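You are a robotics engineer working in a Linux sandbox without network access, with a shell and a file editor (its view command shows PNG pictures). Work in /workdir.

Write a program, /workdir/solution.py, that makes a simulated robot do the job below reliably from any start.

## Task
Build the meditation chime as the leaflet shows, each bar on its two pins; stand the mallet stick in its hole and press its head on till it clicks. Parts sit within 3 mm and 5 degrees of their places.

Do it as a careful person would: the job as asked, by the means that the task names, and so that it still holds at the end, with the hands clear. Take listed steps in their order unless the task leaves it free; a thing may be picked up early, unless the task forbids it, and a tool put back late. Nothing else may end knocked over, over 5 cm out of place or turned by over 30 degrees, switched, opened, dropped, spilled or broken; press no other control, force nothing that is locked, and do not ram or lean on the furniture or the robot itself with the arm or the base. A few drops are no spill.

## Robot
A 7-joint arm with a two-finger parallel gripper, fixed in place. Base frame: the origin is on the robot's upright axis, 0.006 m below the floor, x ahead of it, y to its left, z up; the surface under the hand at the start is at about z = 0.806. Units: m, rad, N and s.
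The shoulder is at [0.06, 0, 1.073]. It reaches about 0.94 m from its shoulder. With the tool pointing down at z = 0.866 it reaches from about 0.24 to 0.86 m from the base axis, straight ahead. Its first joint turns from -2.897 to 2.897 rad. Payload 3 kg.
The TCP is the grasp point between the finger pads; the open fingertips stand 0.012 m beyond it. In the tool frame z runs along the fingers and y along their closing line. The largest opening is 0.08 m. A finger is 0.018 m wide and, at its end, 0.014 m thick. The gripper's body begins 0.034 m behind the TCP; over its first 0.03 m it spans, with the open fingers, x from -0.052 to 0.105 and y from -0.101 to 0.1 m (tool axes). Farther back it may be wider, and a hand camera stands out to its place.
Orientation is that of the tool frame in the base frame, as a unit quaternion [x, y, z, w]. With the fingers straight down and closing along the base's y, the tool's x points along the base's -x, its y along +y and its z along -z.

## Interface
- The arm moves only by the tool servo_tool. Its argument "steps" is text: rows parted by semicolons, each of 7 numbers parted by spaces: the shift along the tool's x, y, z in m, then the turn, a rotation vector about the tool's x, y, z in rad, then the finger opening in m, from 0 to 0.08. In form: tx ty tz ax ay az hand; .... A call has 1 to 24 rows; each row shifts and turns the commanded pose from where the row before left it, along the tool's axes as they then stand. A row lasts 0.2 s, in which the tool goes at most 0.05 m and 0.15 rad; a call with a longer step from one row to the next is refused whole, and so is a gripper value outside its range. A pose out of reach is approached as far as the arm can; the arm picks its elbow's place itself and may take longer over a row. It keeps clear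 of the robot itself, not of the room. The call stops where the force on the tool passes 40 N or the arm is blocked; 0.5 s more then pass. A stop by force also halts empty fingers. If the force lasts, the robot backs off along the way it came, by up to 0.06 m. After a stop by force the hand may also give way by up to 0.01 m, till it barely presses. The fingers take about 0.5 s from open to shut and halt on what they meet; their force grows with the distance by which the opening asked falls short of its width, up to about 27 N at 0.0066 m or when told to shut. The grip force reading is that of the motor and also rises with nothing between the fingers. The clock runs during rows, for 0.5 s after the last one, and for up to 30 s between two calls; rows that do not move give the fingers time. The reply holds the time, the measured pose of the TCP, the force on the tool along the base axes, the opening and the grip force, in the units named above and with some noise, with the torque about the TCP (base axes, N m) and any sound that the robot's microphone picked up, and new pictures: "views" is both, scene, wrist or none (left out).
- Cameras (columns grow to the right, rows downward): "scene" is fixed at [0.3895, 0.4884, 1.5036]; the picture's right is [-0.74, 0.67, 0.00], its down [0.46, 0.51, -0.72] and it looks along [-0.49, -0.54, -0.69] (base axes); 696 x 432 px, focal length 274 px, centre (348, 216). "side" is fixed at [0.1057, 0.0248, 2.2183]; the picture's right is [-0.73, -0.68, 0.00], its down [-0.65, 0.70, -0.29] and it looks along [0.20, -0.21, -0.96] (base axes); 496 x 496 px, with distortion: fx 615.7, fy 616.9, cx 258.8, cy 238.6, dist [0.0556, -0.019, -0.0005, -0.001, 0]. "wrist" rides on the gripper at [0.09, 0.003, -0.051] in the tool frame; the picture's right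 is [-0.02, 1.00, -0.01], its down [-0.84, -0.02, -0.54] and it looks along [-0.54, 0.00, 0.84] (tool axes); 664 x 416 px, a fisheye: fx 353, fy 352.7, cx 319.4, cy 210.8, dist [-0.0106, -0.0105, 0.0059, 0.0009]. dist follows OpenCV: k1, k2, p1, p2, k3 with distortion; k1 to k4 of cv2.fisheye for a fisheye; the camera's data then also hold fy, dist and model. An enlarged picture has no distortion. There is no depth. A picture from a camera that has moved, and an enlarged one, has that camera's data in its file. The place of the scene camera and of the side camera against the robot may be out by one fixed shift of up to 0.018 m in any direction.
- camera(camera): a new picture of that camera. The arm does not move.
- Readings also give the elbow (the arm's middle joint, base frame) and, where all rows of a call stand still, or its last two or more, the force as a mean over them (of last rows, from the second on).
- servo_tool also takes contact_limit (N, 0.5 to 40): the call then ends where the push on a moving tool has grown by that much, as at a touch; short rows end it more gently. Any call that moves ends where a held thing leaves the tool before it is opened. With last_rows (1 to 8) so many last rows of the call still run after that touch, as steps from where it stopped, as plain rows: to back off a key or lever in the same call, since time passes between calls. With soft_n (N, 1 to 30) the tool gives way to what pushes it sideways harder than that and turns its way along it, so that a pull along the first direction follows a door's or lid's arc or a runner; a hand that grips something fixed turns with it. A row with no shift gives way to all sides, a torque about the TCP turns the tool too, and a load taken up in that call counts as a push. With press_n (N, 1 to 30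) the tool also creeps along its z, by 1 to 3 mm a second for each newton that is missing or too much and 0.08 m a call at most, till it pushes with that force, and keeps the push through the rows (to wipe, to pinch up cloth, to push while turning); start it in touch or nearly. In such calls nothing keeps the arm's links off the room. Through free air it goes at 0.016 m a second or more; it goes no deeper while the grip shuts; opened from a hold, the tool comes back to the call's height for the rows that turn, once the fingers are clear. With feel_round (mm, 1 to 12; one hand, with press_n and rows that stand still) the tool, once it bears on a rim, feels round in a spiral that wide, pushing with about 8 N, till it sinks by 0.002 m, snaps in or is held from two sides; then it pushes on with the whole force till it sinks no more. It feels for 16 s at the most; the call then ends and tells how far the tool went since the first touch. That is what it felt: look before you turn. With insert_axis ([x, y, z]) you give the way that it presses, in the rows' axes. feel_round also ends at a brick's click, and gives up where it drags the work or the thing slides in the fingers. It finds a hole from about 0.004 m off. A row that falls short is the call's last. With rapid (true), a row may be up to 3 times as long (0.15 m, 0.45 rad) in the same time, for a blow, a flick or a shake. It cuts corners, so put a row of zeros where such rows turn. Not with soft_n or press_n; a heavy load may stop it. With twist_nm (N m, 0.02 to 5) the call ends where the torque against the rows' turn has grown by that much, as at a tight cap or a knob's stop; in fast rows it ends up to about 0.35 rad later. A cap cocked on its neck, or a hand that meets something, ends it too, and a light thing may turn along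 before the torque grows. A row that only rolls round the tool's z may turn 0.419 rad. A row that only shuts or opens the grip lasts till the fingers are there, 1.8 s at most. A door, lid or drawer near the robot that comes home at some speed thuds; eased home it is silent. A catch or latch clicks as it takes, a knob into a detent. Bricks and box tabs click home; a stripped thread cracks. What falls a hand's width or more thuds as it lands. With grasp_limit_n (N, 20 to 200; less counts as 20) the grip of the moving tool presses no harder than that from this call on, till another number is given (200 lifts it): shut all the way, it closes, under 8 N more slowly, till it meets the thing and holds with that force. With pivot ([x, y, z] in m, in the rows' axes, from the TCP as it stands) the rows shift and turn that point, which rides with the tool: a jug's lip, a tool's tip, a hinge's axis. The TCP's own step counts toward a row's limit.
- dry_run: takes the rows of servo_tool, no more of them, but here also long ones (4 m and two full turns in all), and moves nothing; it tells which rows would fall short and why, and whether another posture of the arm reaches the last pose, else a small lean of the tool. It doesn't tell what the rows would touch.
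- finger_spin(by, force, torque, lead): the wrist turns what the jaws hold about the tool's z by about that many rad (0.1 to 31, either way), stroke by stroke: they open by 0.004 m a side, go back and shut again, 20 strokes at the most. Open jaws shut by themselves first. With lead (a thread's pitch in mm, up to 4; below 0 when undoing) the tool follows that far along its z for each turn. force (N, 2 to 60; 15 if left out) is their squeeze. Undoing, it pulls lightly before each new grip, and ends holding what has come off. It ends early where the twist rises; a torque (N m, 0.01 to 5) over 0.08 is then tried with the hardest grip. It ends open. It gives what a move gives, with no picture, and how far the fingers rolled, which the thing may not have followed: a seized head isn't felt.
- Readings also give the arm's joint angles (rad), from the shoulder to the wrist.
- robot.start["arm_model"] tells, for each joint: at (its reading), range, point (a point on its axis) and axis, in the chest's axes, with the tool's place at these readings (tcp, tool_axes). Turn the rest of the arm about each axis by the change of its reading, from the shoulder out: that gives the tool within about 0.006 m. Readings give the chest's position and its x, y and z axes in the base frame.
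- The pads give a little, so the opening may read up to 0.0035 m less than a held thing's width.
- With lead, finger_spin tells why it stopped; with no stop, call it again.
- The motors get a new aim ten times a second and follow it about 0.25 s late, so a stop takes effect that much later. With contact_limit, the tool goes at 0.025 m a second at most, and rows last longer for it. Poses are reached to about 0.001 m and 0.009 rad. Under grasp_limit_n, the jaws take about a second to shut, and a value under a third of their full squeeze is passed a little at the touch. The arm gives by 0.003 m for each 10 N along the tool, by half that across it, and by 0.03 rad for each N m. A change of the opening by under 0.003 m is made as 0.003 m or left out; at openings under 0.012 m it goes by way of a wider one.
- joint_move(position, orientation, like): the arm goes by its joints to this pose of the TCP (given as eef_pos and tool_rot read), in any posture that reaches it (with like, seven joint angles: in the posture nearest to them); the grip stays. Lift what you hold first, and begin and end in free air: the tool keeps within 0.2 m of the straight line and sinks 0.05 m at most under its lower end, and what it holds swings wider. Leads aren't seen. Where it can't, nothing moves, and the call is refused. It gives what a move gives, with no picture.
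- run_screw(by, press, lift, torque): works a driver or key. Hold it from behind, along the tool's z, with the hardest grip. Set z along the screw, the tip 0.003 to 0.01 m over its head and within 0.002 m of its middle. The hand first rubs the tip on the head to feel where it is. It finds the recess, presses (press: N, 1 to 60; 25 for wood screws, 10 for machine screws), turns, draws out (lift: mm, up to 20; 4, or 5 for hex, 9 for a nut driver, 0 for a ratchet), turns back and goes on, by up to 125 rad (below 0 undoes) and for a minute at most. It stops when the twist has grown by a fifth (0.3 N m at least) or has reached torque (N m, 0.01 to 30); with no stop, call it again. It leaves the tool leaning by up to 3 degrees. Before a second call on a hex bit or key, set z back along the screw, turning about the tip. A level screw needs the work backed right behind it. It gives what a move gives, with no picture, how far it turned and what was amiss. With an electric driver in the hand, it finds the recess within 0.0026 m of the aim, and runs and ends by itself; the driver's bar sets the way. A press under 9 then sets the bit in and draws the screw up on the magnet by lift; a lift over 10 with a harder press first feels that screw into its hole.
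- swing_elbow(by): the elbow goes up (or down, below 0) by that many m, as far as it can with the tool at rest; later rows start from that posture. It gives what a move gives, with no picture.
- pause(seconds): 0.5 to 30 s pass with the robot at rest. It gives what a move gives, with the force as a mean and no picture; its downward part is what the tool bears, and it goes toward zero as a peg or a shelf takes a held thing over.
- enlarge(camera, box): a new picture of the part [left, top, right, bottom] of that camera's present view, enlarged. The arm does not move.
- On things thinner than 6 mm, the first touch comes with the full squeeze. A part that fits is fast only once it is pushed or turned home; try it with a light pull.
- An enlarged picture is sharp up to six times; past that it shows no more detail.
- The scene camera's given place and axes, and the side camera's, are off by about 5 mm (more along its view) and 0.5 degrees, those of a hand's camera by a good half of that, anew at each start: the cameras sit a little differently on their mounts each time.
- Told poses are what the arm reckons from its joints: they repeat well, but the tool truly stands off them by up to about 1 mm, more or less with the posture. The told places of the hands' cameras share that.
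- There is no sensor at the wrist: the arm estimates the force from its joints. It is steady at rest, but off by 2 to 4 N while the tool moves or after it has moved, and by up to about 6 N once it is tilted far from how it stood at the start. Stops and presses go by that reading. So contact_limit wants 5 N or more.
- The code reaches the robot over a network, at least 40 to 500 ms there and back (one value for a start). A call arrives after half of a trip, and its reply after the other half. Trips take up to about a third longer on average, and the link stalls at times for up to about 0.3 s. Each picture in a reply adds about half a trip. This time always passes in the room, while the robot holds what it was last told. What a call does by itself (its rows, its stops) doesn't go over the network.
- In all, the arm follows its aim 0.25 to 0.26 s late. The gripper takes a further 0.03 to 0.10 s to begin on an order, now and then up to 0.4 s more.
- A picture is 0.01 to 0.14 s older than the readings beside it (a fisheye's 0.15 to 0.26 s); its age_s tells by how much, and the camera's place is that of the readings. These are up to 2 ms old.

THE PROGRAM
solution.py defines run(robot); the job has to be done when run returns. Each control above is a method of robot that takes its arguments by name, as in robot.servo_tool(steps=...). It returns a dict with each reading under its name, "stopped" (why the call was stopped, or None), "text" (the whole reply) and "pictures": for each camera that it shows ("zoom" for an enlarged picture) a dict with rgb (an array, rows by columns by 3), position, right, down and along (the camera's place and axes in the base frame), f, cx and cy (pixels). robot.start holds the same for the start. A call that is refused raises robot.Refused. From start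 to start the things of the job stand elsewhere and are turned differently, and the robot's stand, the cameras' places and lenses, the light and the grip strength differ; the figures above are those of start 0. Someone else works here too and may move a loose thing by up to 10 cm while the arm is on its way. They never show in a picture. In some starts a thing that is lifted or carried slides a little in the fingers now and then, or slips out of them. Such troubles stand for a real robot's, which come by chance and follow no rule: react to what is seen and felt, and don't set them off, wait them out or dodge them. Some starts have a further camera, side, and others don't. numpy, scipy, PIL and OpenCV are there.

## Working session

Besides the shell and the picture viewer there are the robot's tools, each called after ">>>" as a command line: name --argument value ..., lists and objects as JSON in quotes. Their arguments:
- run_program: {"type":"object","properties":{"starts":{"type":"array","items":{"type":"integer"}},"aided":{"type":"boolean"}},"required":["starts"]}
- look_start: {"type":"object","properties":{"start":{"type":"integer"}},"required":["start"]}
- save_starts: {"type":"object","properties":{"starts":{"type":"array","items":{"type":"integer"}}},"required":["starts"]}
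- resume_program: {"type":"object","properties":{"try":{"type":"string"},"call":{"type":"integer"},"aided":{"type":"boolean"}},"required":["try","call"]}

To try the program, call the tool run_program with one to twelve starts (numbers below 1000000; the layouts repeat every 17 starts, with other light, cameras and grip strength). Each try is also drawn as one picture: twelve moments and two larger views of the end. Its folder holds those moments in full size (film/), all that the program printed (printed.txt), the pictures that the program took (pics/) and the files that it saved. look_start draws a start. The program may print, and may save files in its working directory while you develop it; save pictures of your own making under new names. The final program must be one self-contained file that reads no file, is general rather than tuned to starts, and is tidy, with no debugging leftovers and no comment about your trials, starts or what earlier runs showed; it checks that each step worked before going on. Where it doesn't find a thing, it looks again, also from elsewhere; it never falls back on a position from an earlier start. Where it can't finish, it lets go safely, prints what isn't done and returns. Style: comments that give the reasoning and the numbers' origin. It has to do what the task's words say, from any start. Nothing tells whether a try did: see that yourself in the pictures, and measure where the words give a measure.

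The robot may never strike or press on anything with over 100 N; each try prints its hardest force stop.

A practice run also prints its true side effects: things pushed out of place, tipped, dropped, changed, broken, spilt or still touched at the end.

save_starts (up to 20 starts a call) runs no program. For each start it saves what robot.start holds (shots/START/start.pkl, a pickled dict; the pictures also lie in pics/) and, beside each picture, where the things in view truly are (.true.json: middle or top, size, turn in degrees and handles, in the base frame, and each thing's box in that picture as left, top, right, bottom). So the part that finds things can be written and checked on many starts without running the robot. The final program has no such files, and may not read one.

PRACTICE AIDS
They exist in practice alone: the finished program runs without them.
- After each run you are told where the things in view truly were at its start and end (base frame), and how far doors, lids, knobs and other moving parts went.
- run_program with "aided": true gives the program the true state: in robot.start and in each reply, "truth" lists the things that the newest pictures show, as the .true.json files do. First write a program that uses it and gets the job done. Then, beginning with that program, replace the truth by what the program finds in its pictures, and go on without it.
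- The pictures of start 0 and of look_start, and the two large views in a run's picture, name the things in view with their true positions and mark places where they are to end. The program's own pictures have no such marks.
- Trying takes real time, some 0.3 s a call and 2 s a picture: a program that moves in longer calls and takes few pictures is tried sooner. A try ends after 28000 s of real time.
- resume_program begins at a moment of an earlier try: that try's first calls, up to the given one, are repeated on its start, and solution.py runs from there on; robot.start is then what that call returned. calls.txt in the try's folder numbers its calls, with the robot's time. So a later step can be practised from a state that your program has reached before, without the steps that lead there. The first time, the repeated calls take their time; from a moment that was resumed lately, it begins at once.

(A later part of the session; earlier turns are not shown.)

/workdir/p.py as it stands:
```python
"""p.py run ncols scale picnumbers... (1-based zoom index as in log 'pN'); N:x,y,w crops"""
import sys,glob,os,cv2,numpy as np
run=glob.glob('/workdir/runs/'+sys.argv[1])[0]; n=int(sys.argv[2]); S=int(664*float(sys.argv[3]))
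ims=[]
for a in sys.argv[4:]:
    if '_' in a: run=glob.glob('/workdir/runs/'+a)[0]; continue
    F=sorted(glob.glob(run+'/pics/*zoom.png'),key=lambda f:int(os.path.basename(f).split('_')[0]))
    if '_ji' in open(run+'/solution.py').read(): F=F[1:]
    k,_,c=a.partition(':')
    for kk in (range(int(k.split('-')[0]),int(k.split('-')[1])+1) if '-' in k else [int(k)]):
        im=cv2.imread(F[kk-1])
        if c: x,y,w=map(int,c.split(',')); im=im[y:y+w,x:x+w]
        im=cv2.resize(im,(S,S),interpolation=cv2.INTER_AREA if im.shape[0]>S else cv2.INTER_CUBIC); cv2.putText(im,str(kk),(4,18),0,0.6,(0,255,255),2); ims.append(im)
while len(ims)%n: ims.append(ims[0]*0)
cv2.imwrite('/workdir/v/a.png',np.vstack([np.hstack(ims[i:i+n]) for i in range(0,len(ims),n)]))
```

```bash
cd /workdir && cat src/60_grasp.py src/90_run.py
```

```text
# ---------------------------------------------------------------------------
# Choosing a grasp. Costs are in points: 1 is about 4 mm off a bar's middle or 2 degrees
# of lean, 12 is a likely touch. The grasps of a part come cheapest first.
# ---------------------------------------------------------------------------

Grasp = collections.namedtuple("Grasp", "cost hold width opening")  # hold: the tool in the part's frame
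Slide = collections.namedtuple("Slide", "touch way")                # the tool on the part, and its shift
HOPELESS = 60       # the cost of being some 3 mm inside something
MOST_LEAN = 1.15    # rad; with the hand leaning farther, the wrist's joints come near their ends


def closeness(gap, wanted):
    return 12 * (max(0, 1 - gap / wanted) + max(0, -gap))


def by_fingertips(tip, yaw, pitch=0.0):
    """The tool pose with the middle between the fingertips at a point."""
    return backed(tool_pose(tip, yaw, pitch), FINGERTIP)


def fingertips(opening, thickness=14.3):
    """The outer corners of the fingertips in the tool frame."""
    return plate(-9, 9, -opening / 2 / MM - thickness, opening / 2 / MM + thickness, 12) * MM


def withdrawn(tool, height):
    """The way out of a grasp: along the fingers for the first 2 cm, then straight up."""
    return raised(backed(tool, min(height, 0.02) / max(-tool[2, 2], 0.65)), max(height - 0.02, 0))


def off_the_floor(hold, opening, part, floor=None):
    """The hold, raised till the fingertips just clear what the part lies on."""
    lowest = carry(part.pose @ hold, fingertips(opening))[:, 2].min()
    return pose(part.pose[2, :3] * max(0, (floor or part.bottom) + 0.7 * MM - lowest)) @ hold


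def is_placeable(part, hold):
    """Whether a part can be seated as it is held; gripped low, too little of the stick shows to tell its tilt."""
    square = abs(hold[1, 1]) > np.cos(0.25) if part.turns else hold[2, 3] > -60 * MM
    return square and -hold[2, 2] > np.cos(MOST_LEAN)


def beam_grasps(part, depth):
    """Across a bar or a bridge, best at the middle, where its weight doesn't turn it."""
    slope = np.arctan2(part.pose[2, 1], part.pose[2, 2])
    quarters = round(slope / (np.pi / 2))
    length, width, height = part.extent[[0, 2, 1] if quarters % 2 else [0, 1, 2]]
    body = pose(part.centre, (-quarters * np.pi / 2, 0, 0))
    # The pads turn a part square only from a small roll; one that leans is also tried level.
    rolls = np.array([0, 1, -1, 2, -2]) * min(height / width, 1) / 6.5
    level = quarters * np.pi / 2 - slope
    rolls = np.r_[rolls, level + rolls[:3]] if abs(level) > rolls.max() else rolls
    # The spare opening, and how far off the middle: a finger may have to pass close to one side.
    plays = ((14, 0), (8, 0), (5, 0), (10, 3), (10, -3), (10, 4), (10, -4))
    options = itertools.product(both_ways(0.125, 0.25, 0.4), (0, np.pi), both_ways(0.15, 0.3, 0.5, 0.75), rolls, plays)
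    costed = [(abs(along) * length / MM / 4 + 30 * abs(pitch) + 45 * abs(roll) + 12 / (play / 2 - abs(aside)),
               along, yaw, pitch, roll, play, aside) for along, yaw, pitch, roll, (play, aside) in options]
    for cost, along, yaw, pitch, roll, play, aside in sorted(costed):
        opening = width + play * MM + abs(roll) * depth
        tip = (along * length, aside * MM, height / 2 - depth - abs(roll) * width / 2)
        hold = off_the_floor(body @ pose(turn=(roll, 0, 0)) @ by_fingertips(tip, yaw, pitch), opening, part)
        bite = height / 2 - carry(inverse(body) @ hold, fingertips(width, 0))[:, 2]
        if min(bite[:2].max(), bite[2:].max()) > depth / 2:
            yield Grasp(cost, hold, width, opening)


def point_grasps(part, point, width, yaws, plays, floor=None):
    """With a point of the part where the pads' grooves cross, 8 mm from their tips.

    The hand stays nearly level along its closing line and leans by 0.9 rad at most.
    """
    options = itertools.product(yaws, np.arange(-31, 32) * 0.1, plays)
    costed = [(30 * abs(pitch) + 8 / (play / 2 - abs(aside)) + abs(aside) / 2, yaw, pitch, play, aside)
              for yaw, pitch, (play, aside) in options]
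    for cost, yaw, pitch, play, aside in sorted(costed):
        hold = by_fingertips(point, yaw, pitch) @ pose((0, aside * MM, 8 * MM))
        _, across, down = part.pose[2, :3] @ hold[:3, :3]
        if abs(across) < 0.15 and -down > np.cos(0.91):
            yield Grasp(cost, off_the_floor(hold, width + play * MM, part, floor), width, width + play * MM)


def stick_grasps(stick, yaws, mm):
    """Best by the top end, which then shows above the pads and still ends 20 mm short of the palm."""
    grasps = []
    for down, radius in ((18, SHAFT_RADIUS), (45, SHAFT_RADIUS), (75, SHAFT_RADIUS), (120, SLEEVE_RADIUS)):
        point = -UP * down * MM
        # Lying, it offers so little to hold that the tips are aimed 2 mm too low, to be stopped by touch.
        floor = carry(stick.pose, point)[2] - (radius + 2 + 12 * abs(stick.pose[2, 2])) * MM
        for grasp in point_grasps(stick, point, 2 * radius * mm, yaws, ((30, 0), (12, 0), (12, 4), (12, -4)), floor):
            # Outside the pads' groove it creeps round. If it has to be laid down and taken anew, any angle will do.
            cost = grasp.cost + 8 * (-grasp.hold[2, 2] < 0.999) if is_placeable(stick, grasp.hold) else 53
            grasps.append(grasp._replace(cost=cost + down / 10))
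    return sorted(grasps, key=lambda grasp: grasp.cost)


def or_else(grasps, surcharge, makeshifts):
    makeshifts = (grasp._replace(cost=grasp.cost + surcharge) for grasp in makeshifts)
    return heapq.merge(grasps, makeshifts, key=lambda grasp: grasp.cost)


class Planner:
    """Weighs tool poses by the room for the hand there and by the arm's reach."""

    def __init__(self, bench, part):
        self.bench, self.arm, self.part = bench, bench.arm, part
        self.skins = np.vstack([bench.boards] + [other.skin() for other in bench.others(part)])
        self.own_skin = carry(inverse(part.pose), part.skin())
        self.coarse = np.vstack([self.skins, bench.clutter])[::5]
        self.body = make_hand(0, None, fingers=False)
        self.fingers = functools.lru_cache(None)(lambda opening: make_hand(opening, None, body=False))

    def strain(self, tool):
        """The cost of a nearly straight arm, which is inexact, of a far turn, and of a pose like a blocked one."""
        spare = self.arm.spare_reach(tool)
        turn = self.arm.to_polar(tool)[3] - self.arm.to_polar(self.arm.aim)[3]
        return np.inf if spare < 0 else max(0, 30 - spare / MM) / 2 + abs(turn) / 4 + 12 * self.bench.snagged(tool)

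    def cost(self, tool, opening, limit=np.inf):
        """The strain, and the cost of coming close to things on the way in; counted only up to a limit."""
        cost = self.strain(tool)
        # The bench is known to 2 mm, but unmapped things up to 25 mm high may lie on it.
        lowest = carry(tool, self.body.corners)[:, 2].min()
        cost += np.maximum(0, np.array([25, 2]) - (lowest - self.bench.level) / MM) @ (0.4, 10)
        if cost >= limit:
            return cost
        apart = abs(self.skins[:, 0] - tool[0, 3]), abs(self.skins[:, 1] - tool[1, 3])
        tall = self.skins[(np.maximum(*apart) < 0.17) & (self.skins[:, 2] > lowest - 0.01)]
        close, clutter = self.skins[np.maximum(*apart) < 0.06], self.bench.clutter
        # Modelled parts are known to 1 or 2 mm. The clutter's points scatter by 5 mm, so several
        # have to agree, and they leave out blank patches, so they count double.
        for piece, points, wanted in ((self.fingers(opening), close, 2), (self.body, tall, 6),
                                      (self.body, clutter, 24), (self.fingers(opening), clutter, 10)):
            if cost < limit and len(points):
                gaps = np.min([piece.distance(points, withdrawn(tool, up)) for up in (0, 0.02, 0.06)], axis=0)
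                gap = (np.sort(gaps)[:8].mean() if points is clutter else gaps.min()) / MM
                cost += closeness(gap, wanted) * (2 if points is clutter else 1)
        return cost if cost >= limit else cost + closeness(self.arm.forearm_room(tool, self.coarse) / MM, 15)

    def rubbing(self, at):
        """The cost of the part itself running into things at a pose."""
        return 4 * max(0, -self.part.distance(np.vstack([self.skins, self.bench.clutter]), at).min() / MM)

    def best_grasp(self, at, grasps, least):
        best = None
        for grasp in itertools.takewhile(lambda grasp: grasp.cost < least, grasps):
            tool = at @ grasp.hold
            cost = grasp.cost + self.cost(tool, grasp.opening, least - grasp.cost)
            if cost < least:
                cost += closeness(self.body.distance(self.own_skin, grasp.hold).min() / MM, 3)
                # The last look before the grasp shouldn't be barred by the chime.
                eye = (withdrawn(tool, 0.03) @ self.bench.camera.mount)[:3, 3]
                cost += 6 * any(other.hides(carry(at, [self.part.centre]), eye)[0] for other in self.bench.built)
            if cost < least:
                least, best = cost, grasp
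        return least, best

    def best_slide(self, way, least):
        """How to set the shut fingertips on the part to draw it along that way."""
        part, best = self.part, None
        steps = [pose(way * share) for share in np.linspace(0, 1, int(np.linalg.norm(way) / 0.03) + 2)]
        rubbing = max(self.rubbing(step @ part.pose) for step in steps) - self.rubbing(part.pose)
        # Turned a quarter, the tips wouldn't fit between a bridge's pins.
        yaws = np.arange(0, 6, np.pi / 2 if part in self.bench.bars else np.pi) + heading(part.pose[:3, 0])
        for pitch, aside, yaw in itertools.product(both_ways(0.3), both_ways(4), yaws):
            touch = by_fingertips(part.top + part.pose[:3, 1] * (1, 1, 0) * aside * MM, yaw, pitch)
            cost = rubbing + 20 * abs(pitch) + abs(aside) / 4
            if cost < least and cost + self.cost(touch, 0, least - cost) < least:
                cost += max(self.cost(step @ touch, 0, least - cost) for step in steps)
                if cost < least:
                    least, best = cost, Slide(touch, way)
        return least, best

    def plan(self, grasps):
        """The cheapest grasp, and the slide that has to make room for it first, if any."""
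        part, slide = self.part, None
        grasps, spares = itertools.tee(grasps)
        least, best = self.best_grasp(part.pose, grasps, np.inf)
        # A ball would roll, the stick fall, and a part with a peg through it take the base along.
        slides = part.turns and self.rubbing(part.pose) < 10
        plain = [grasp for grasp in itertools.takewhile(lambda grasp: grasp.cost < min(least, 30), spares)
                 if np.isclose(grasp.opening - grasp.width, 14 * MM)]
        shifts = itertools.product(both_ways(25, 50, 75, 100, 130), both_ways(6, 10, 15, 25, 40))
        for effort, along, aside in sorted((6 + abs(along) / 6 + abs(aside) / 4, along, aside) for along, aside in shifts)[1:]:
            way = carry(pose(turn=(0, 0, heading(part.pose[:3, 0]))), (along * MM, aside * MM, 0))
            # The bench ends not far in front of the base.
            if slides and effort < least and way @ self.bench.behind() > -30 * MM:
                cost, grasp = self.best_grasp(pose(way) @ part.pose, plain, least - effort)
                extra, found = self.best_slide(way, least - effort - cost) if grasp else (0, None)
                if found:
                    least, best, slide = effort + cost + extra, grasp, found
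        if best is None:
            raise Setback(f"the {part.name} is out of reach")
        note("plan", least, best.cost, best.hold[:3, 3] * 1000, best.hold[:3, 2] * 57.3, self.arm.to_polar(part.pose @ best.hold)[3] * 57.3, best.opening * 1000, *(("DRAG", slide.way @ part.pose[:3, :3] * 1000) if slide else ()))  #dev
        return best, slide


def run(robot):
    job = Job(robot)
    try:
        job.build()
        print("The chime is built, and the mallet stands in its hole with its head on.")
    except (Failure, robot.Refused) as failure:
        missing = [part.name for part in job.parts if part not in job.built]
        print(f"Stopped: {failure}. Not in place: {', '.join(missing) or 'nothing, but the last check is missing'}.")
    finally:
        job.withdraw()
```

```bash
cd /workdir && cat src/70_job.py
```

```text
# ---------------------------------------------------------------------------
# The job
# ---------------------------------------------------------------------------

# Where to aim, in mm along the tool's x and y, at each try to seat a part. The second try
# only measures anew. Pegs and holes catch from 1.5 mm off, and the camera knows x least.
NUDGES = ((0, 0), (0, 0), (1.8, 0), (-1.8, 0), (0, 1.5), (0, -1.5), (3.6, 0), (-3.6, 0))
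# The stick catches from under 1 mm off, so at each try it is also dabbed round the aim, in the motors' 1 mm steps.
DABS = ((1, 1), (1, -1), (-1, -1), (-1, 1), (0, 2), (2, 0), (0, -2), (-2, 0), (0, 1), (1, 0), (0, -1), (-1, 0))
MOST_STEPS = 24     # looks, picks and placings for one part, before it is given up


class Job(Bench):
    def __init__(self, robot):
        super().__init__(robot)
        self.goal = self.arm.tool   # the tool pose that the present step is after
        self.base_moved = False
        self.homes = {}             # where the parts lay at first
        self.stick_views = []

    # -- where things belong --

    def seat(self, part):
        if part in self.bridges:
            first, last = np.array(DOWELS) * (1, 2 * self.bridges.index(part) - 1)
            place, yaw = (*(first + last) / 2, BRIDGE_HEIGHT), heading(last - first)
        elif part in self.bars:
            along = FIRST_PIN + PITCH * self.bars.index(part)
            place, yaw = (along, 0, BRIDGE_HEIGHT + FELT_HEIGHT + BAR_THICKNESS), np.pi / 2
        elif part is self.stick:
            place, yaw = (STICK_HOLE, 0, STICK_LENGTH - HOLE_DEPTH), 0
        else:
            # The stick can lean by 2 degrees in its hole. The head meets it where it is, but should end upright.
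            stick = self.stick.pose if self.held else self.seat(self.stick)
            return stick @ pose(UP * (HEAD_FLAT - SOCKET_DEPTH) * self.mm)
        return self.base.pose @ pose(np.array(place) * self.mm, (0, 0, yaw))

    def overlap(self, part):
        """How far a part slides over its pegs or into its hole."""
        if part.turns:
            return (DOWEL_HEIGHT if part in self.bridges else PIN_HEIGHT - FELT_HEIGHT) * self.mm
        return (HOLE_DEPTH if part is self.stick else SOCKET_DEPTH) * self.mm

    def off_seat(self, part):
        """How far the part's middle is from its place, and by what angle it is out."""
        offset = inverse(self.seat(part)) @ part.pose
        shift = carry(offset, part.centre) - part.centre
        tilt, askew = np.linalg.norm(offset[:2, 2]) * (part is not self.head), offset[1, 0] * bool(part.turns)
        return shift, np.hypot(tilt, askew)

    def on_seat(self, part, mm=3, degrees=5):
        """By default, within what the task allows."""
        shift, angle = self.off_seat(part)
        mm < 9 and note("on seat?", part.name, shift * 1000, angle * 57.3)  #dev
        return np.linalg.norm(shift) < mm * MM and angle < np.radians(degrees)

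    # -- measuring --

    def confirm(self, part, views, **options):
        """Refine a loose part's pose; the newest view mustn't show that it is gone."""
        seen = self.refit(part, views, **options)
        if min(seen, support([part], views[-1:], self.others(part), if_hidden=1.0)) < SEEN:
            self.lose(part)
            raise Setback(f"the {part.name} isn't where it was")

    def confirm_chime(self, views):
        before = self.base.pose
        self.fit_chime(views)
        # Close over the base, the load hides and shades much of it.
        seen = support(self.built, views[-1:], self.others(*self.built), if_hidden=1.0)
        note("chime", seen, difference(before, self.base.pose) * 1000, truth_error(self.base))  #dev
        if seen < 0.45:
            place_parts(self.built, before)
            self.base_moved = True
            raise Setback("the base isn't where it was")

    def measure_load(self, view):
        """Find where the held part sits in the fingers, in which it may have slid or turned."""
        part, tool = self.held, self.arm.tool
        # The pads' groove centres the stick, which the camera sees too nearly end-on to tell.
        slack = (3, 1, 2, 20, 50, 10) if part.turns else (0.3, 0.3, 3, 30, 30, 1)
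        slides = itertools.product(both_ways(0.1, 0.25), (0, 5 * MM), both_ways(*[5 * MM] * bool(part.turns)))
        starts = [tool @ pose((x, 0, z), (0, turn, 0)) @ self.in_hand for turn, z, x in slides][1:]
        starts += [part.turned((roll, 0, 0)) for roll in (0.4, -0.4, np.pi / 2) if part in self.bars]
        seen = self.refit(part, [view], slack)
        if seen < 0.8:
            part.pose = tool @ self.in_hand
            seen = self.refit(part, [view], slack, reach=5, starts=starts)
        if seen > SEEN:
            self.in_hand = inverse(tool) @ part.pose
        part.pose = tool @ self.in_hand
        note("in hand", self.in_hand[:3, 3] * 1000, self.in_hand[:3, 2] * 1000)  #dev
        return seen > SEEN

    # -- picking up --

    def grasps(self, part):
        round_about = heading(part.pose[2, :2]) + np.arange(48) * np.pi / 24
        if part is self.stick:
            return stick_grasps(part, round_about[::4], self.mm)
        if part is self.head:
            # In a tight corner the hand may stand off centre; the nearer finger then slides the head over.
            plays = [(16, 0)] + [(8 + 2 * abs(aside), aside) for aside in both_ways(2, 4)]
            return point_grasps(part, (0, 0, 0), 2 * HEAD_RADIUS * self.mm, round_about, plays)
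        if part in self.bars:
            # Held deeper, a bar would be off its pins when the fingers stop over its neighbour.
            return beam_grasps(part, 7.3 * self.mm)
        if part.pose[2, 2] > 0.7:
            return or_else(beam_grasps(part, 15 * self.mm), 25, beam_grasps(part, 9 * self.mm))
        # A bridge on its side is righted by its two middle pins: the hand can lean far only about that line.
        # Where there is no room for that, it is first moved as it lies.
        by_pins = point_grasps(part, UP * 14 * self.mm, (PITCH + 3.8) * self.mm, (np.pi / 2, -np.pi / 2), [(10, 0)])
        return or_else(by_pins, HOPELESS, beam_grasps(part, 9 * self.mm))

    def pick(self, part):
        """Take the part and lift it, or only make room for that."""
        self.arm.opening = WIDE
        views = []
        if not part.turns or self.lost_at[part]:
            views = self.views_round(part)
            self.confirm(part, views, slack=ANYHOW if self.lost_at[part] else AS_IT_LAY, reach=5, starts=self.leanings(part))
        grasp, _ = Planner(self, part).plan(self.grasps(part))
        self.goal = part.pose @ grasp.hold
        self.travel(self.arm.drawn_in(withdrawn(self.goal, 0.1)))
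        views.append(self.camera.view())
        self.confirm(part, views, reach=5)
        if part is self.head:
            part.pose = pointing(part.place, -socket_way(part, views, self.others(part), self.mm))

        grasp, slide = Planner(self, part).plan(self.grasps(part))
        if slide:
            self.slide(*slide)
            part.pose = pose(slide.way) @ part.pose
            return
        self.goal, self.arm.opening = part.pose @ grasp.hold, grasp.opening
        skin = part.skin()
        top = skin[np.linalg.norm(skin[:, :2] - self.goal[:2, 3], axis=1) < 0.03, 2].max()
        depth = top - carry(self.goal, fingertips(grasp.opening))[:, 2].min()
        self.travel(self.arm.drawn_in(withdrawn(self.goal, 0.08)))
        if not self.move(withdrawn(self.goal, depth + 10 * MM), step=0.005, contact_limit=TOUCH):
            raise Blocked("something is in the hand's way")
        views.append(self.camera.view())
        self.confirm(part, views)
        self.goal = part.pose @ grasp.hold
        self.feel_down(withdrawn(self.goal, depth + 5 * MM))
        # Only resting on its flat is the head known to be square enough for the stick.
        tipped = part is self.head and part.pose[2, 2] < 0.99
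        self.take(part, grasp)
        if tipped:
            self.lay_down()

    def feel_down(self, hover):
        """Go from the hover to the goal; the tips may meet what the part lies on a little early."""
        if self.arm.settle(hover):
            self.arm.shift((self.goal - hover)[:3, 3], step=CREEP, contact_limit=TOUCH)
        note("at grasp", difference(self.goal, self.arm.tool) * 1000, self.arm.force, self.arm.gap * 1000)  #dev
        if np.linalg.norm((self.goal - self.arm.tool)[:3, 3]) > 4 * MM:
            raise Blocked("something is in the hand's way")

    def take(self, part, grasp):
        self.arm.grip(0)
        note("gripped", self.arm.gap * 1000, grasp.width * 1000, self.arm.reply["finger_force"], self.arm.force)  #dev
        if not -4 * MM < self.arm.gap - grasp.width < 3 * MM:
            self.arm.grip(grasp.opening)
            raise Blocked(f"the fingers missed the {part.name}")
        self.homes.setdefault(part, levelled(part.pose, part.bottom))
        self.held, self.in_hand = part, self.squared_up(part)
        # The head may lie close under the end of a bar; the stick has to leave its holder straight.
        way_out = [withdrawn(self.arm.aim, up) if part is self.head else raised(self.arm.aim, up) for up in (0.02, 0.035)]
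        self.move(*map(self.arm.drawn_in, way_out), step=0.01)

    def squared_up(self, part):
        """Its pose in the fingers: the closing pads centre a part and turn it parallel to themselves."""
        in_hand = inverse(self.arm.tool) @ part.pose
        axes, closing, grooves = in_hand[:3, :3], np.array([0, 1, 0]), UP * 4 * MM
        if part.turns:
            side = axes[:, abs(axes[1]).argmax()]
            turn = np.cross(side * np.sign(side[1]), closing)
        else:
            turn = np.cross(closing, axes[:, 2]) * axes[1, 2] * (part is self.stick)
        in_hand = pose(grooves, turn) @ pose(-grooves) @ in_hand
        return pose(-carry(in_hand, part.centre) * closing) @ in_hand

    def slide(self, touch, way, force=6):
        """Set the shut fingertips on a part and draw it along under them."""
        self.goal, self.arm.opening = touch, 0
        self.travel(raised(touch, 0.03))
        touched = not self.move(raised(touch, -8 * MM), step=CREEP, contact_limit=TOUCH)
        note("touch", touched, (self.arm.tool - touch)[:3, 3] * 1000, way * 1000)  #dev
        if self.arm.tool[2, 3] > touch[2, 3] + 7 * MM:
            raise Blocked("something is in the hand's way")
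        if not touched or force > TOUCH:
            self.arm.press(force)
        self.arm.shift(way, step=0.002, press_n=min(force, TOUCH))
        self.arm.shift(UP * 0.03)
        self.arm.opening = WIDE
        self.move(self.arm.drawn_in(raised(self.arm.aim, 0.07)))

    # -- putting down --

    def spins(self, count):
        return [pose(turn=(0, 0, angle)) for angle in np.linspace(0, 2 * np.pi, count, endpoint=False)]

    def release_height(self, part, opening):
        """A finger doesn't fit between two seated bars, so a bar slides down its pins from there."""
        if part not in self.bars or not set(self.built) & set(self.bars):
            return 0.0
        return 2 * MM - carry(inverse(self.in_hand), fingertips(opening))[:, 2].min()

    def place(self, part):
        """Lower the held part onto its seat and let go; False if it won't go on as it is held."""
        planner, overlap, views = Planner(self, part), self.overlap(part), []
        opening = self.arm.gap + (5 if part.turns else 16) * MM

        def tool_for(height, spin):
            return self.seat(part) @ pose(UP * height) @ spin @ inverse(self.in_hand)

        def cost(spin):
            # A bar has to be on its pins, past their points, before the fingers open.
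            above = self.release_height(part, opening)
            if above > overlap - 2 * MM or not is_placeable(part, inverse(self.in_hand)):
                return np.inf
            return planner.cost(tool_for(above + MM, spin), opening)

        def look():
            views[1:] = [self.camera.view()]
            measured = self.measure_load(views[-1])
            self.confirm_chime(views)
            if part is self.head:
                self.refit(self.stick, self.stick_views + views)
            return measured

        spin = min(self.spins(part.turns or 12), key=cost)
        note("place cost", cost(spin))  #dev
        if cost(spin) > HOPELESS:
            return False
        self.goal = tool_for(0, spin)
        self.travel(self.arm.drawn_in(pose(self.first_look(part)) @ tool_for(overlap, spin)))
        if not look():
            return False
        for nudge in NUDGES:
            self.move(tool_for(overlap + 0.025, spin), tool_for(overlap + 0.008, spin), step=0.02)
            self.arm.correct_aim()
            if not look() or cost(spin) > HOPELESS:
                return False
            nudge = pose(turn=(0, 0, heading(self.arm.tool[:3, 1]) + np.pi / 2))[:3, :2] @ nudge * MM
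            hover = pose(nudge) @ tool_for(overlap + 0.004, spin)
            if self.arm.settle(hover):
                above = self.release_height(part, opening)
                self.lower(part, overlap + 0.004 - above)
                if part is self.stick:
                    self.find_hole(part, hover)
                if part is self.head and self.press_on(part) or look() and self.is_on(part, above):
                    self.let_go(opening)
                    part.pose = self.seat(part)
                    return True
            self.move(raised(self.arm.aim, overlap), step=0.01)
        return False

    def first_look(self, part):
        """Where the load waits, from over its seat, so that it doesn't hide the pegs."""
        if part in self.bridges:
            return (self.base.place - self.seat(part)[:3, 3]) * (1, 1, 0) + UP * 0.07
        if part in self.bars:
            return UP * 0.035 - 0.025 * self.base.pose[:3, 0]
        return UP * 0.05

    def lower(self, part, distance):
        down = -self.seat(part)[:3, 2]
        # What can be set right down is lowered till it touches.
        farther = 12 * MM if not part.turns else 2 * MM if distance > self.overlap(part) else 0
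        self.arm.sounds = ""
        self.move(pose(down * (distance + farther)) @ self.arm.aim, step=CREEP, contact_limit=TOUCH)
        note("lowered", self.off_seat(part)[0] * 1000, self.arm.force)  #dev

    def find_hole(self, stick, hover):
        """As long as the stick is stopped by the rim, lift it and lower it again a little aside."""
        depth = self.overlap(stick)
        for x, y in DABS:
            if self.off_seat(stick)[0][2] < depth - 7 * MM:
                return
            self.move(raised(self.arm.aim, 0.003))
            self.arm.settle(pose((x * MM, y * MM, 0)) @ hover)
            self.lower(stick, depth + 0.004)

    def press_on(self, head):
        """Press the head on till it clicks, and stand the mallet upright; False if there is no click."""
        down = -self.stick.pose[:3, 2] @ self.arm.tool[:3, :3]
        # A push fit takes 5 to 25 N. The first, light push only lets the stick's end find the socket.
        for force in (12, 20, 30, FIRM):
            self.arm.press(force, down)
            self.track_load()
            note("head press", force, self.off_seat(head)[0] * 1000, self.arm.force, self.arm.sounds)  #dev
            if "snap" in self.arm.sounds or "click" in self.arm.sounds:
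                self.move(pose((self.seat(self.stick)[:3, 3] - head.place) * (1, 1, 0)) @ self.arm.aim, step=0.002)
                return True
            if not self.is_on(head):
                break
        return False

    def is_on(self, part, above=0.0):
        """Whether the held part has gone over its pegs or into its hole, rather than onto their ends or rim."""
        shift, angle = self.off_seat(part)
        note("is on?", shift * 1000, above * 1000, angle * 57.3)  #dev
        if part.turns:
            # Caught on the point of one pin, a bar is at least 3 degrees out.
            return np.linalg.norm(shift - UP * above) < 2.5 * MM and abs(part.pose[2, 0]) < np.radians(2)
        return shift[2] < 9.5 * MM and np.linalg.norm(shift[:2]) < 6 * MM and angle < np.radians(8)

    def let_go(self, opening):
        self.held = None
        self.arm.grip(opening)
        at = self.arm.aim
        self.move(withdrawn(at, 0.02), withdrawn(at, 0.035), step=0.015)
        self.arm.opening = WIDE
        self.move(self.arm.drawn_in(withdrawn(at, 0.1)))

    def settings(self, part, planner):
        """Ways to set the load on the empty base or else where the bridges lay; the more upright, the cheaper."""
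        homes = [self.base.pose]
        if len(self.built) > 1:
            one, other = (self.homes[bridge] for bridge in self.bridges)
            homes = [pose((other - one)[:3, 3] / 2) @ one @ pose((along, 0, 0)) for along in both_ways(0.04)]
        # What the hand doesn't lean, the part does; a long one may only roll.
        fingers = unit(self.in_hand[2, :3] * (not part.turns, 1, 1))
        axis, askew = unit(np.cross(fingers, UP)), np.arccos(-fingers[2])
        leans = np.unique(np.minimum(askew, (0, 0.2, 0.3, 0.4, 0.5, 0.6, 0.8)))
        for home, spin, lean in itertools.product(homes, self.spins(part.turns or 8), leans):
            part.pose = home @ spin @ pose(turn=axis * (lean - askew))
            part.pose = pose(home[:3, 3] - (*part.middle[:2], part.bottom)) @ part.pose
            if part in self.bridges and part.pose[2, 2] < 0.75:
                # It will fall back on its side, so what counts is the room to take it by its pins.
                yield 100 * lean + planner.best_grasp(part.pose, self.grasps(part), 2 * HOPELESS)[0], part.pose
            else:
                yield -100 * lean, part.pose

    def layings(self, stick, planner):
        """Ways to lay the stick across the rails as a bar lay; the easier it is taken again, the cheaper."""
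        for bar, spin in itertools.product(self.bars, self.spins(2)):
            level = pose(UP * SHAFT_RADIUS * self.mm, (0, np.pi / 2, 0))
            rolled = pose(-stick.centre, (0, 0, -heading(self.in_hand[2])))
            stick.pose = self.homes[bar] @ spin @ level @ rolled
            yield planner.best_grasp(stick.pose, self.grasps(stick), HOPELESS)[0], stick.pose

    def lay_down(self):
        part, opening = self.held, self.arm.gap + 16 * MM
        planner, hold = Planner(self, part), inverse(self.in_hand)
        options = [(cost + planner.cost(at @ hold, opening) + 3 * planner.rubbing(at), at @ hold)
                   for cost, at in (self.layings if part is self.stick else self.settings)(part, planner)]
        self.goal = min(options, key=lambda option: option[0])[1]
        note("lay down", min(o[0] for o in options), (self.goal @ self.in_hand)[2, :3] * 10)  #dev
        self.travel(raised(self.goal, 0.025))
        self.move(raised(self.goal, -MM), step=CREEP, contact_limit=TOUCH)
        self.let_go(opening)

    # -- checking --

    def is_seated(self, part, views):
        """Judge by these views or, if they leave doubt, by closer ones from two sides."""
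        expected = part.pose
        if part.turns and self.refit(part, views) > 0.85 and self.on_seat(part):
            return True
        part.pose = expected
        views = self.views_round(part)
        if part is self.stick:
            self.stick_views = views
        hung_up = [raised(at, self.overlap(part) / 2) for at in self.leanings(part)[:8]]
        self.confirm(part, views, slack=(5, 5, 8, 50, 50, 50), reach=5,
                     starts=[raised(expected, self.overlap(part)), *hung_up])
        # Till its head is pressed on, the stick may lean and sit high in its hole.
        return self.on_seat(part, mm=6 if part is self.stick else 3)

    def push_home(self, part):
        """Ease a part down and over to its place with the shut fingertips; a loose head wants a firm push."""
        planner = Planner(self, part)
        yaws = heading(part.pose[:3, 0]) + np.arange(0, 6, np.pi if part.turns else np.pi / 4)
        touch = min((by_fingertips(part.top, yaw) for yaw in yaws), key=lambda tool: planner.cost(tool, 0))
        way = self.seat(part)[:3, 3] - part.place
        self.slide(touch, way * (1, 1, 0), FIRM if part is self.head and way[2] < -2 * MM else 10)
        part.pose = self.seat(part)

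    # -- the whole --

    def add_to_chime(self, part):
        """The dowels place a bridge, and the felts level a bar, more exactly than the camera measures."""
        if part in self.bridges:
            part.pose = self.seat(part)
        elif part in self.bars:
            part.pose = self.seat(part) @ levelled(inverse(self.seat(part)) @ part.pose, 0)
        self.built.append(part)

    def install(self, part):
        """Work on one part, whatever happens to it on the way, till it is seen on its seat."""
        note("=====", part.name)  #dev
        remedies = itertools.cycle([self.push_home] * (part is not self.stick) + [self.pick] * (part is not self.head))
        for _ in range(MOST_STEPS):
            try:
                if self.base_moved:
                    self.seek_base()
                    self.base_moved, self.stick_views = False, []
                if part.pose is None:
                    self.seek(part)
                if self.held and not self.place(part):
                    self.lay_down()
                if not self.on_seat(part, mm=20, degrees=15):
                    self.pick(part)
                elif self.is_seated(part, [self.camera.view()]):
                    return self.add_to_chime(part)
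                else:
                    next(remedies)(part)
            except (Setback, self.arm.robot.Refused) as setback:
                note("SETBACK", setback)  #dev
                if isinstance(setback, (Blocked, self.arm.robot.Refused)):
                    self.snags.append(self.goal)
                self.arm.move(self.arm.drawn_in(raised(self.arm.aim, 0.04)), step=0.015)
        raise Failure(f"the {part.name} couldn't be fitted")

    def review(self, parts):
        """Look the chime over from two sides, and see again to any of these parts that doesn't sit right."""
        note("===== review")  #dev
        views = [self.camera.view() for turn in (-1.2, 1.2) if self.stand_over(self.base.place, 0.28, turn, 0)]
        self.fit_chime(views)
        doubtful = [part for part in parts if self.refit(part, views) < SEEN or not self.on_seat(part)]
        self.base_moved = len(doubtful) > len(parts) / 2
        for part in doubtful:
            self.built.remove(part)
            self.install(part)

    def build(self):
        self.survey()
        self.bridges.sort(key=lambda bridge: np.inf if bridge.pose is None else np.linalg.norm(bridge.place - self.base.place))
        for part in (*self.bridges, *self.bars, self.stick, self.head):
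            self.install(part)
        self.review([*self.bars, self.head])

    def withdraw(self):
        """Set down whatever is still held, and take the open hand well clear."""
        with contextlib.suppress(Setback, self.arm.robot.Refused):
            if self.held:
                self.lay_down()
        with contextlib.suppress(Setback, self.arm.robot.Refused):
            self.arm.opening = 0 if self.held else WIDE
            height = max(0, self.level + 0.33 - self.arm.aim[2, 3])
            self.move(self.arm.drawn_in(raised(self.arm.aim, height)))
```

```bash
cd /workdir && python3 p.py 028_start14 3 0.55 36 39 40 41 81 85 >/dev/null; ./P 028_start14 67 90 | cut -c1-160 | grep -v "travel at" | tail -50
```

```text
p67 refit bridge 0.97 [0.0 0.4 -0.2 -3.6 0.4 0.0] T[-0.2 -0.3 0.4]
p67 plan 135.44 45.94 [-32.6 -4.6 1.5] [0.0 8.6 -56.6] 29.25 28.64
p68 refit bridge 0.97 [-0.0 -0.5 -0.1 -0.2 -0.3 -0.0] T[0.4 -0.4 0.3]
p68 plan 128.79 45.94 [32.6 -4.6 1.5] [0.0 8.6 -56.6] 22.90 28.64
p69 refit bridge 0.98 [-0.4 0.1 -0.0 4.2 0.6 0.1] T[0.2 -0.7 0.3]
p69 move ended row 24: touch [-0.5 -0.8 -5.4 4.4 -0.0 -4.1] [-0.1 1.2 1.5]
p69 at grasp [0.0 -0.2 -5.3 4.4 -0.0 -4.1] [-0.1 1.2 1.5] 28.10
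p69 SETBACK something is in the hand's way
p71 refit bridge 0.98 [0.6 0.1 0.3 -6.3 -0.6 -0.3] T[0.1 -0.2 0.6]
p71 plan 132.31 37.79 [-0.0 -4.6 1.5] [0.0 8.6 -56.6] 25.98 28.64
p72 refit bridge 0.96 [-0.9 0.0 -0.6 5.8 0.4 0.0] T[0.0 -1.0 0.0]
p72 plan 133.92 35.94 [-29.1 -4.6 2.0] [-16.9 8.2 -54.1] 30.28 29.51
p73 refit bridge 0.97 [0.4 -0.1 0.6 2.9 0.2 0.2] T[0.2 -0.6 0.6]
p73 move ended row 24: touch [-0.2 -0.9 -3.5 6.0 -1.1 -2.0] [-1.6 0.5 1.6]
p73 at grasp [1.1 -0.0 -6.7 6.0 -1.1 -2.0] [-1.6 0.5 1.6] 29.60
p73 SETBACK something is in the hand's way
p73 off aim [-0.4 -1.7 0.6 0.5 2.3 -2.2]
p75 refit bridge 0.97 [0.4 0.4 -0.0 -5.3 -0.7 -0.5] T[-0.1 -0.2 0.6]
p75 plan 136.67 42.18 [102.6 -0.7 0.4] [8.6 8.5 -56.0] 15.76 24.51
p76 refit bridge 0.93 [-0.8 -0.6 -0.9 29.0 -1.2 2.0] T[0.4 -1.0 -0.3]
p76 plan 134.43 29.94 [-29.0 -3.4 2.3] [-16.9 8.2 -54.1] -149.43 29.51
p77 refit bridge 0.94 [0.9 0.9 1.2 -22.7 2.8 -1.8] T[-0.4 -0.0 0.9]
p77 move ended row 24: touch [1.1 -0.5 -3.0 -1.6 1.5 -4.3] [0.4 0.6 1.2]
p77 at grasp [-0.1 -0.0 -6.4 -1.6 1.5 -4.3] [0.4 0.6 1.2] 29.60
p77 SETBACK something is in the hand's way
p79 refit bridge 0.58 [-3.2 2.8 0.7 -667.3 46.7 -30.8] T[-3.0 -3.0 1.8]
p79 SETBACK the bridge isn't where it was
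p82 refit bridge 0.95 [1.0 -3.8 -9.2 -8.4 -2.3 8.0] T[-0.3 -0.5 -0.2]
p82     bridge 0.41 0.95 [25.5 69.2 -27.3] [0.0 -0.1 10.0]
p82 refit bridge 0.84 [3.1 -2.8 -9.0 -10.3 -7.8 10.1] T[-9.0 30.7 0.0]
p82     bridge 0.40 0.84 [-7.1 71.4 -27.2] [0.1 -0.1 10.0]
p82 spotted bridge 1.25 False
p82 refit bridge 0.96 [0.7 -1.9 -5.5 -11.5 -2.2 8.2] T[-0.2 -0.4 -0.4]
p82     bridge 0.53 0.96 [25.5 69.2 -27.5] [0.0 -0.1 10.0]
p82 spotted bridge 1.22 T[-0.2 -0.4 -0.4]
p83 off aim [-1.0 -1.2 0.9 1.3 -1.2 -4.2]
p84 refit bridge 0.96 [0.1 0.1 1.1 13.6 0.9 -1.0] T[-0.3 -0.3 0.8]
p84 plan 131.01 3.00 [-0.0 0.0 -2.4] [0.0 0.0 -57.3] 20.54 25.34
p85 refit bridge 0.96 [-0.6 -0.1 -0.4 -2.2 0.1 0.5] T[-0.3 -0.9 0.4]
p85 plan 130.19 3.00 [-0.0 0.0 -2.4] [0.0 0.0 -57.3] 20.63 25.34
p86 refit bridge 0.97 [0.0 -0.0 0.2 -1.9 0.3 -0.1] T[-0.3 -0.9 0.5]
p86 at grasp [-0.8 0.1 0.3 2.0 -0.9 -3.8] [-1.5 -0.7 1.1] 25.00
p86 gripped 16.90 17.34 30.80 [-1.6 -0.7 1.1]
p86 FAILED the bridge couldn't be fitted
p86 lay down 0.01 [0.0 -0.0 10.0]
p86 cpu 356.23
```

View /workdir/v/a.png

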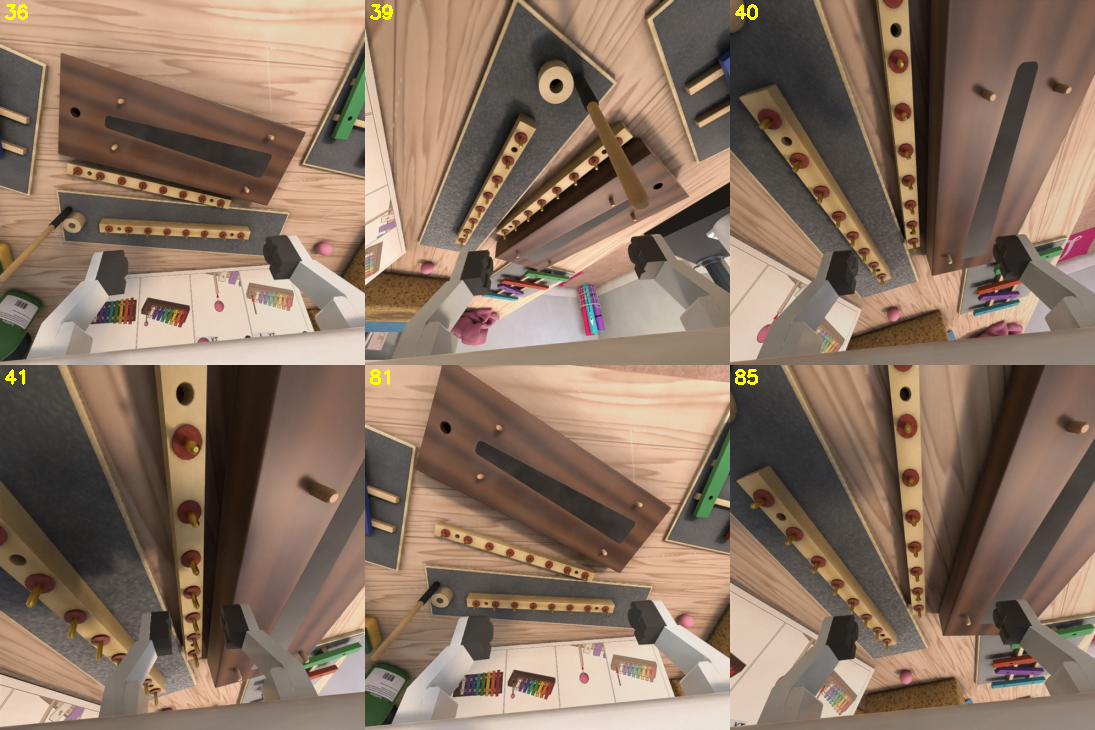

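```bash
cd /workdir && python3 p.py 028_start14 4 0.4 42 58 70 74 76 77 78 79 >/dev/null; grep -n "" runs/028_start14/calls.txt | tail -75 | cut -c1-150 | head -45
```

```text
335:335 882.8 s enlarge
336:336 896.0 s servo_tool
337:337 896.1 s enlarge
338:338 909.6 s servo_tool
339:339 912.0 s servo_tool
340:340 912.1 s enlarge
341:341 913.4 s servo_tool
342:342 914.4 s servo_tool
343:343 915.4 s servo_tool
344:344 921.1 s servo_tool
345:345 922.5 s servo_tool
346:346 925.9 s servo_tool
347:347 926.9 s servo_tool
348:348 927.0 s enlarge
349:349 931.7 s servo_tool
350:350 934.9 s servo_tool
351:351 940.0 s servo_tool
352:352 940.0 s enlarge
353:353 953.4 s servo_tool
354:354 953.5 s enlarge
355:355 969.9 s servo_tool
356:356 971.8 s servo_tool
357:357 977.0 s servo_tool
358:358 977.1 s enlarge
359:359 978.5 s servo_tool
360:360 979.5 s servo_tool
361:361 980.5 s servo_tool
362:362 986.1 s servo_tool
363:363 988.5 s servo_tool
364:364 989.6 s swing_elbow
365:365 995.1 s servo_tool
366:366 997.0 s servo_tool
367:367 997.1 s enlarge
368:368 1001.8 s servo_tool
369:369 1005.0 s servo_tool
370:370 1006.1 s swing_elbow
371:371 1011.2 s servo_tool
372:372 1011.2 s enlarge
373:373 1015.3 s servo_tool
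374:374 1016.4 s swing_elbow
375:375 1021.2 s servo_tool
376:376 1021.3 s enlarge
377:377 1022.5 s servo_tool
378:378 1022.6 s enlarge
379:379 1023.9 s servo_tool
```

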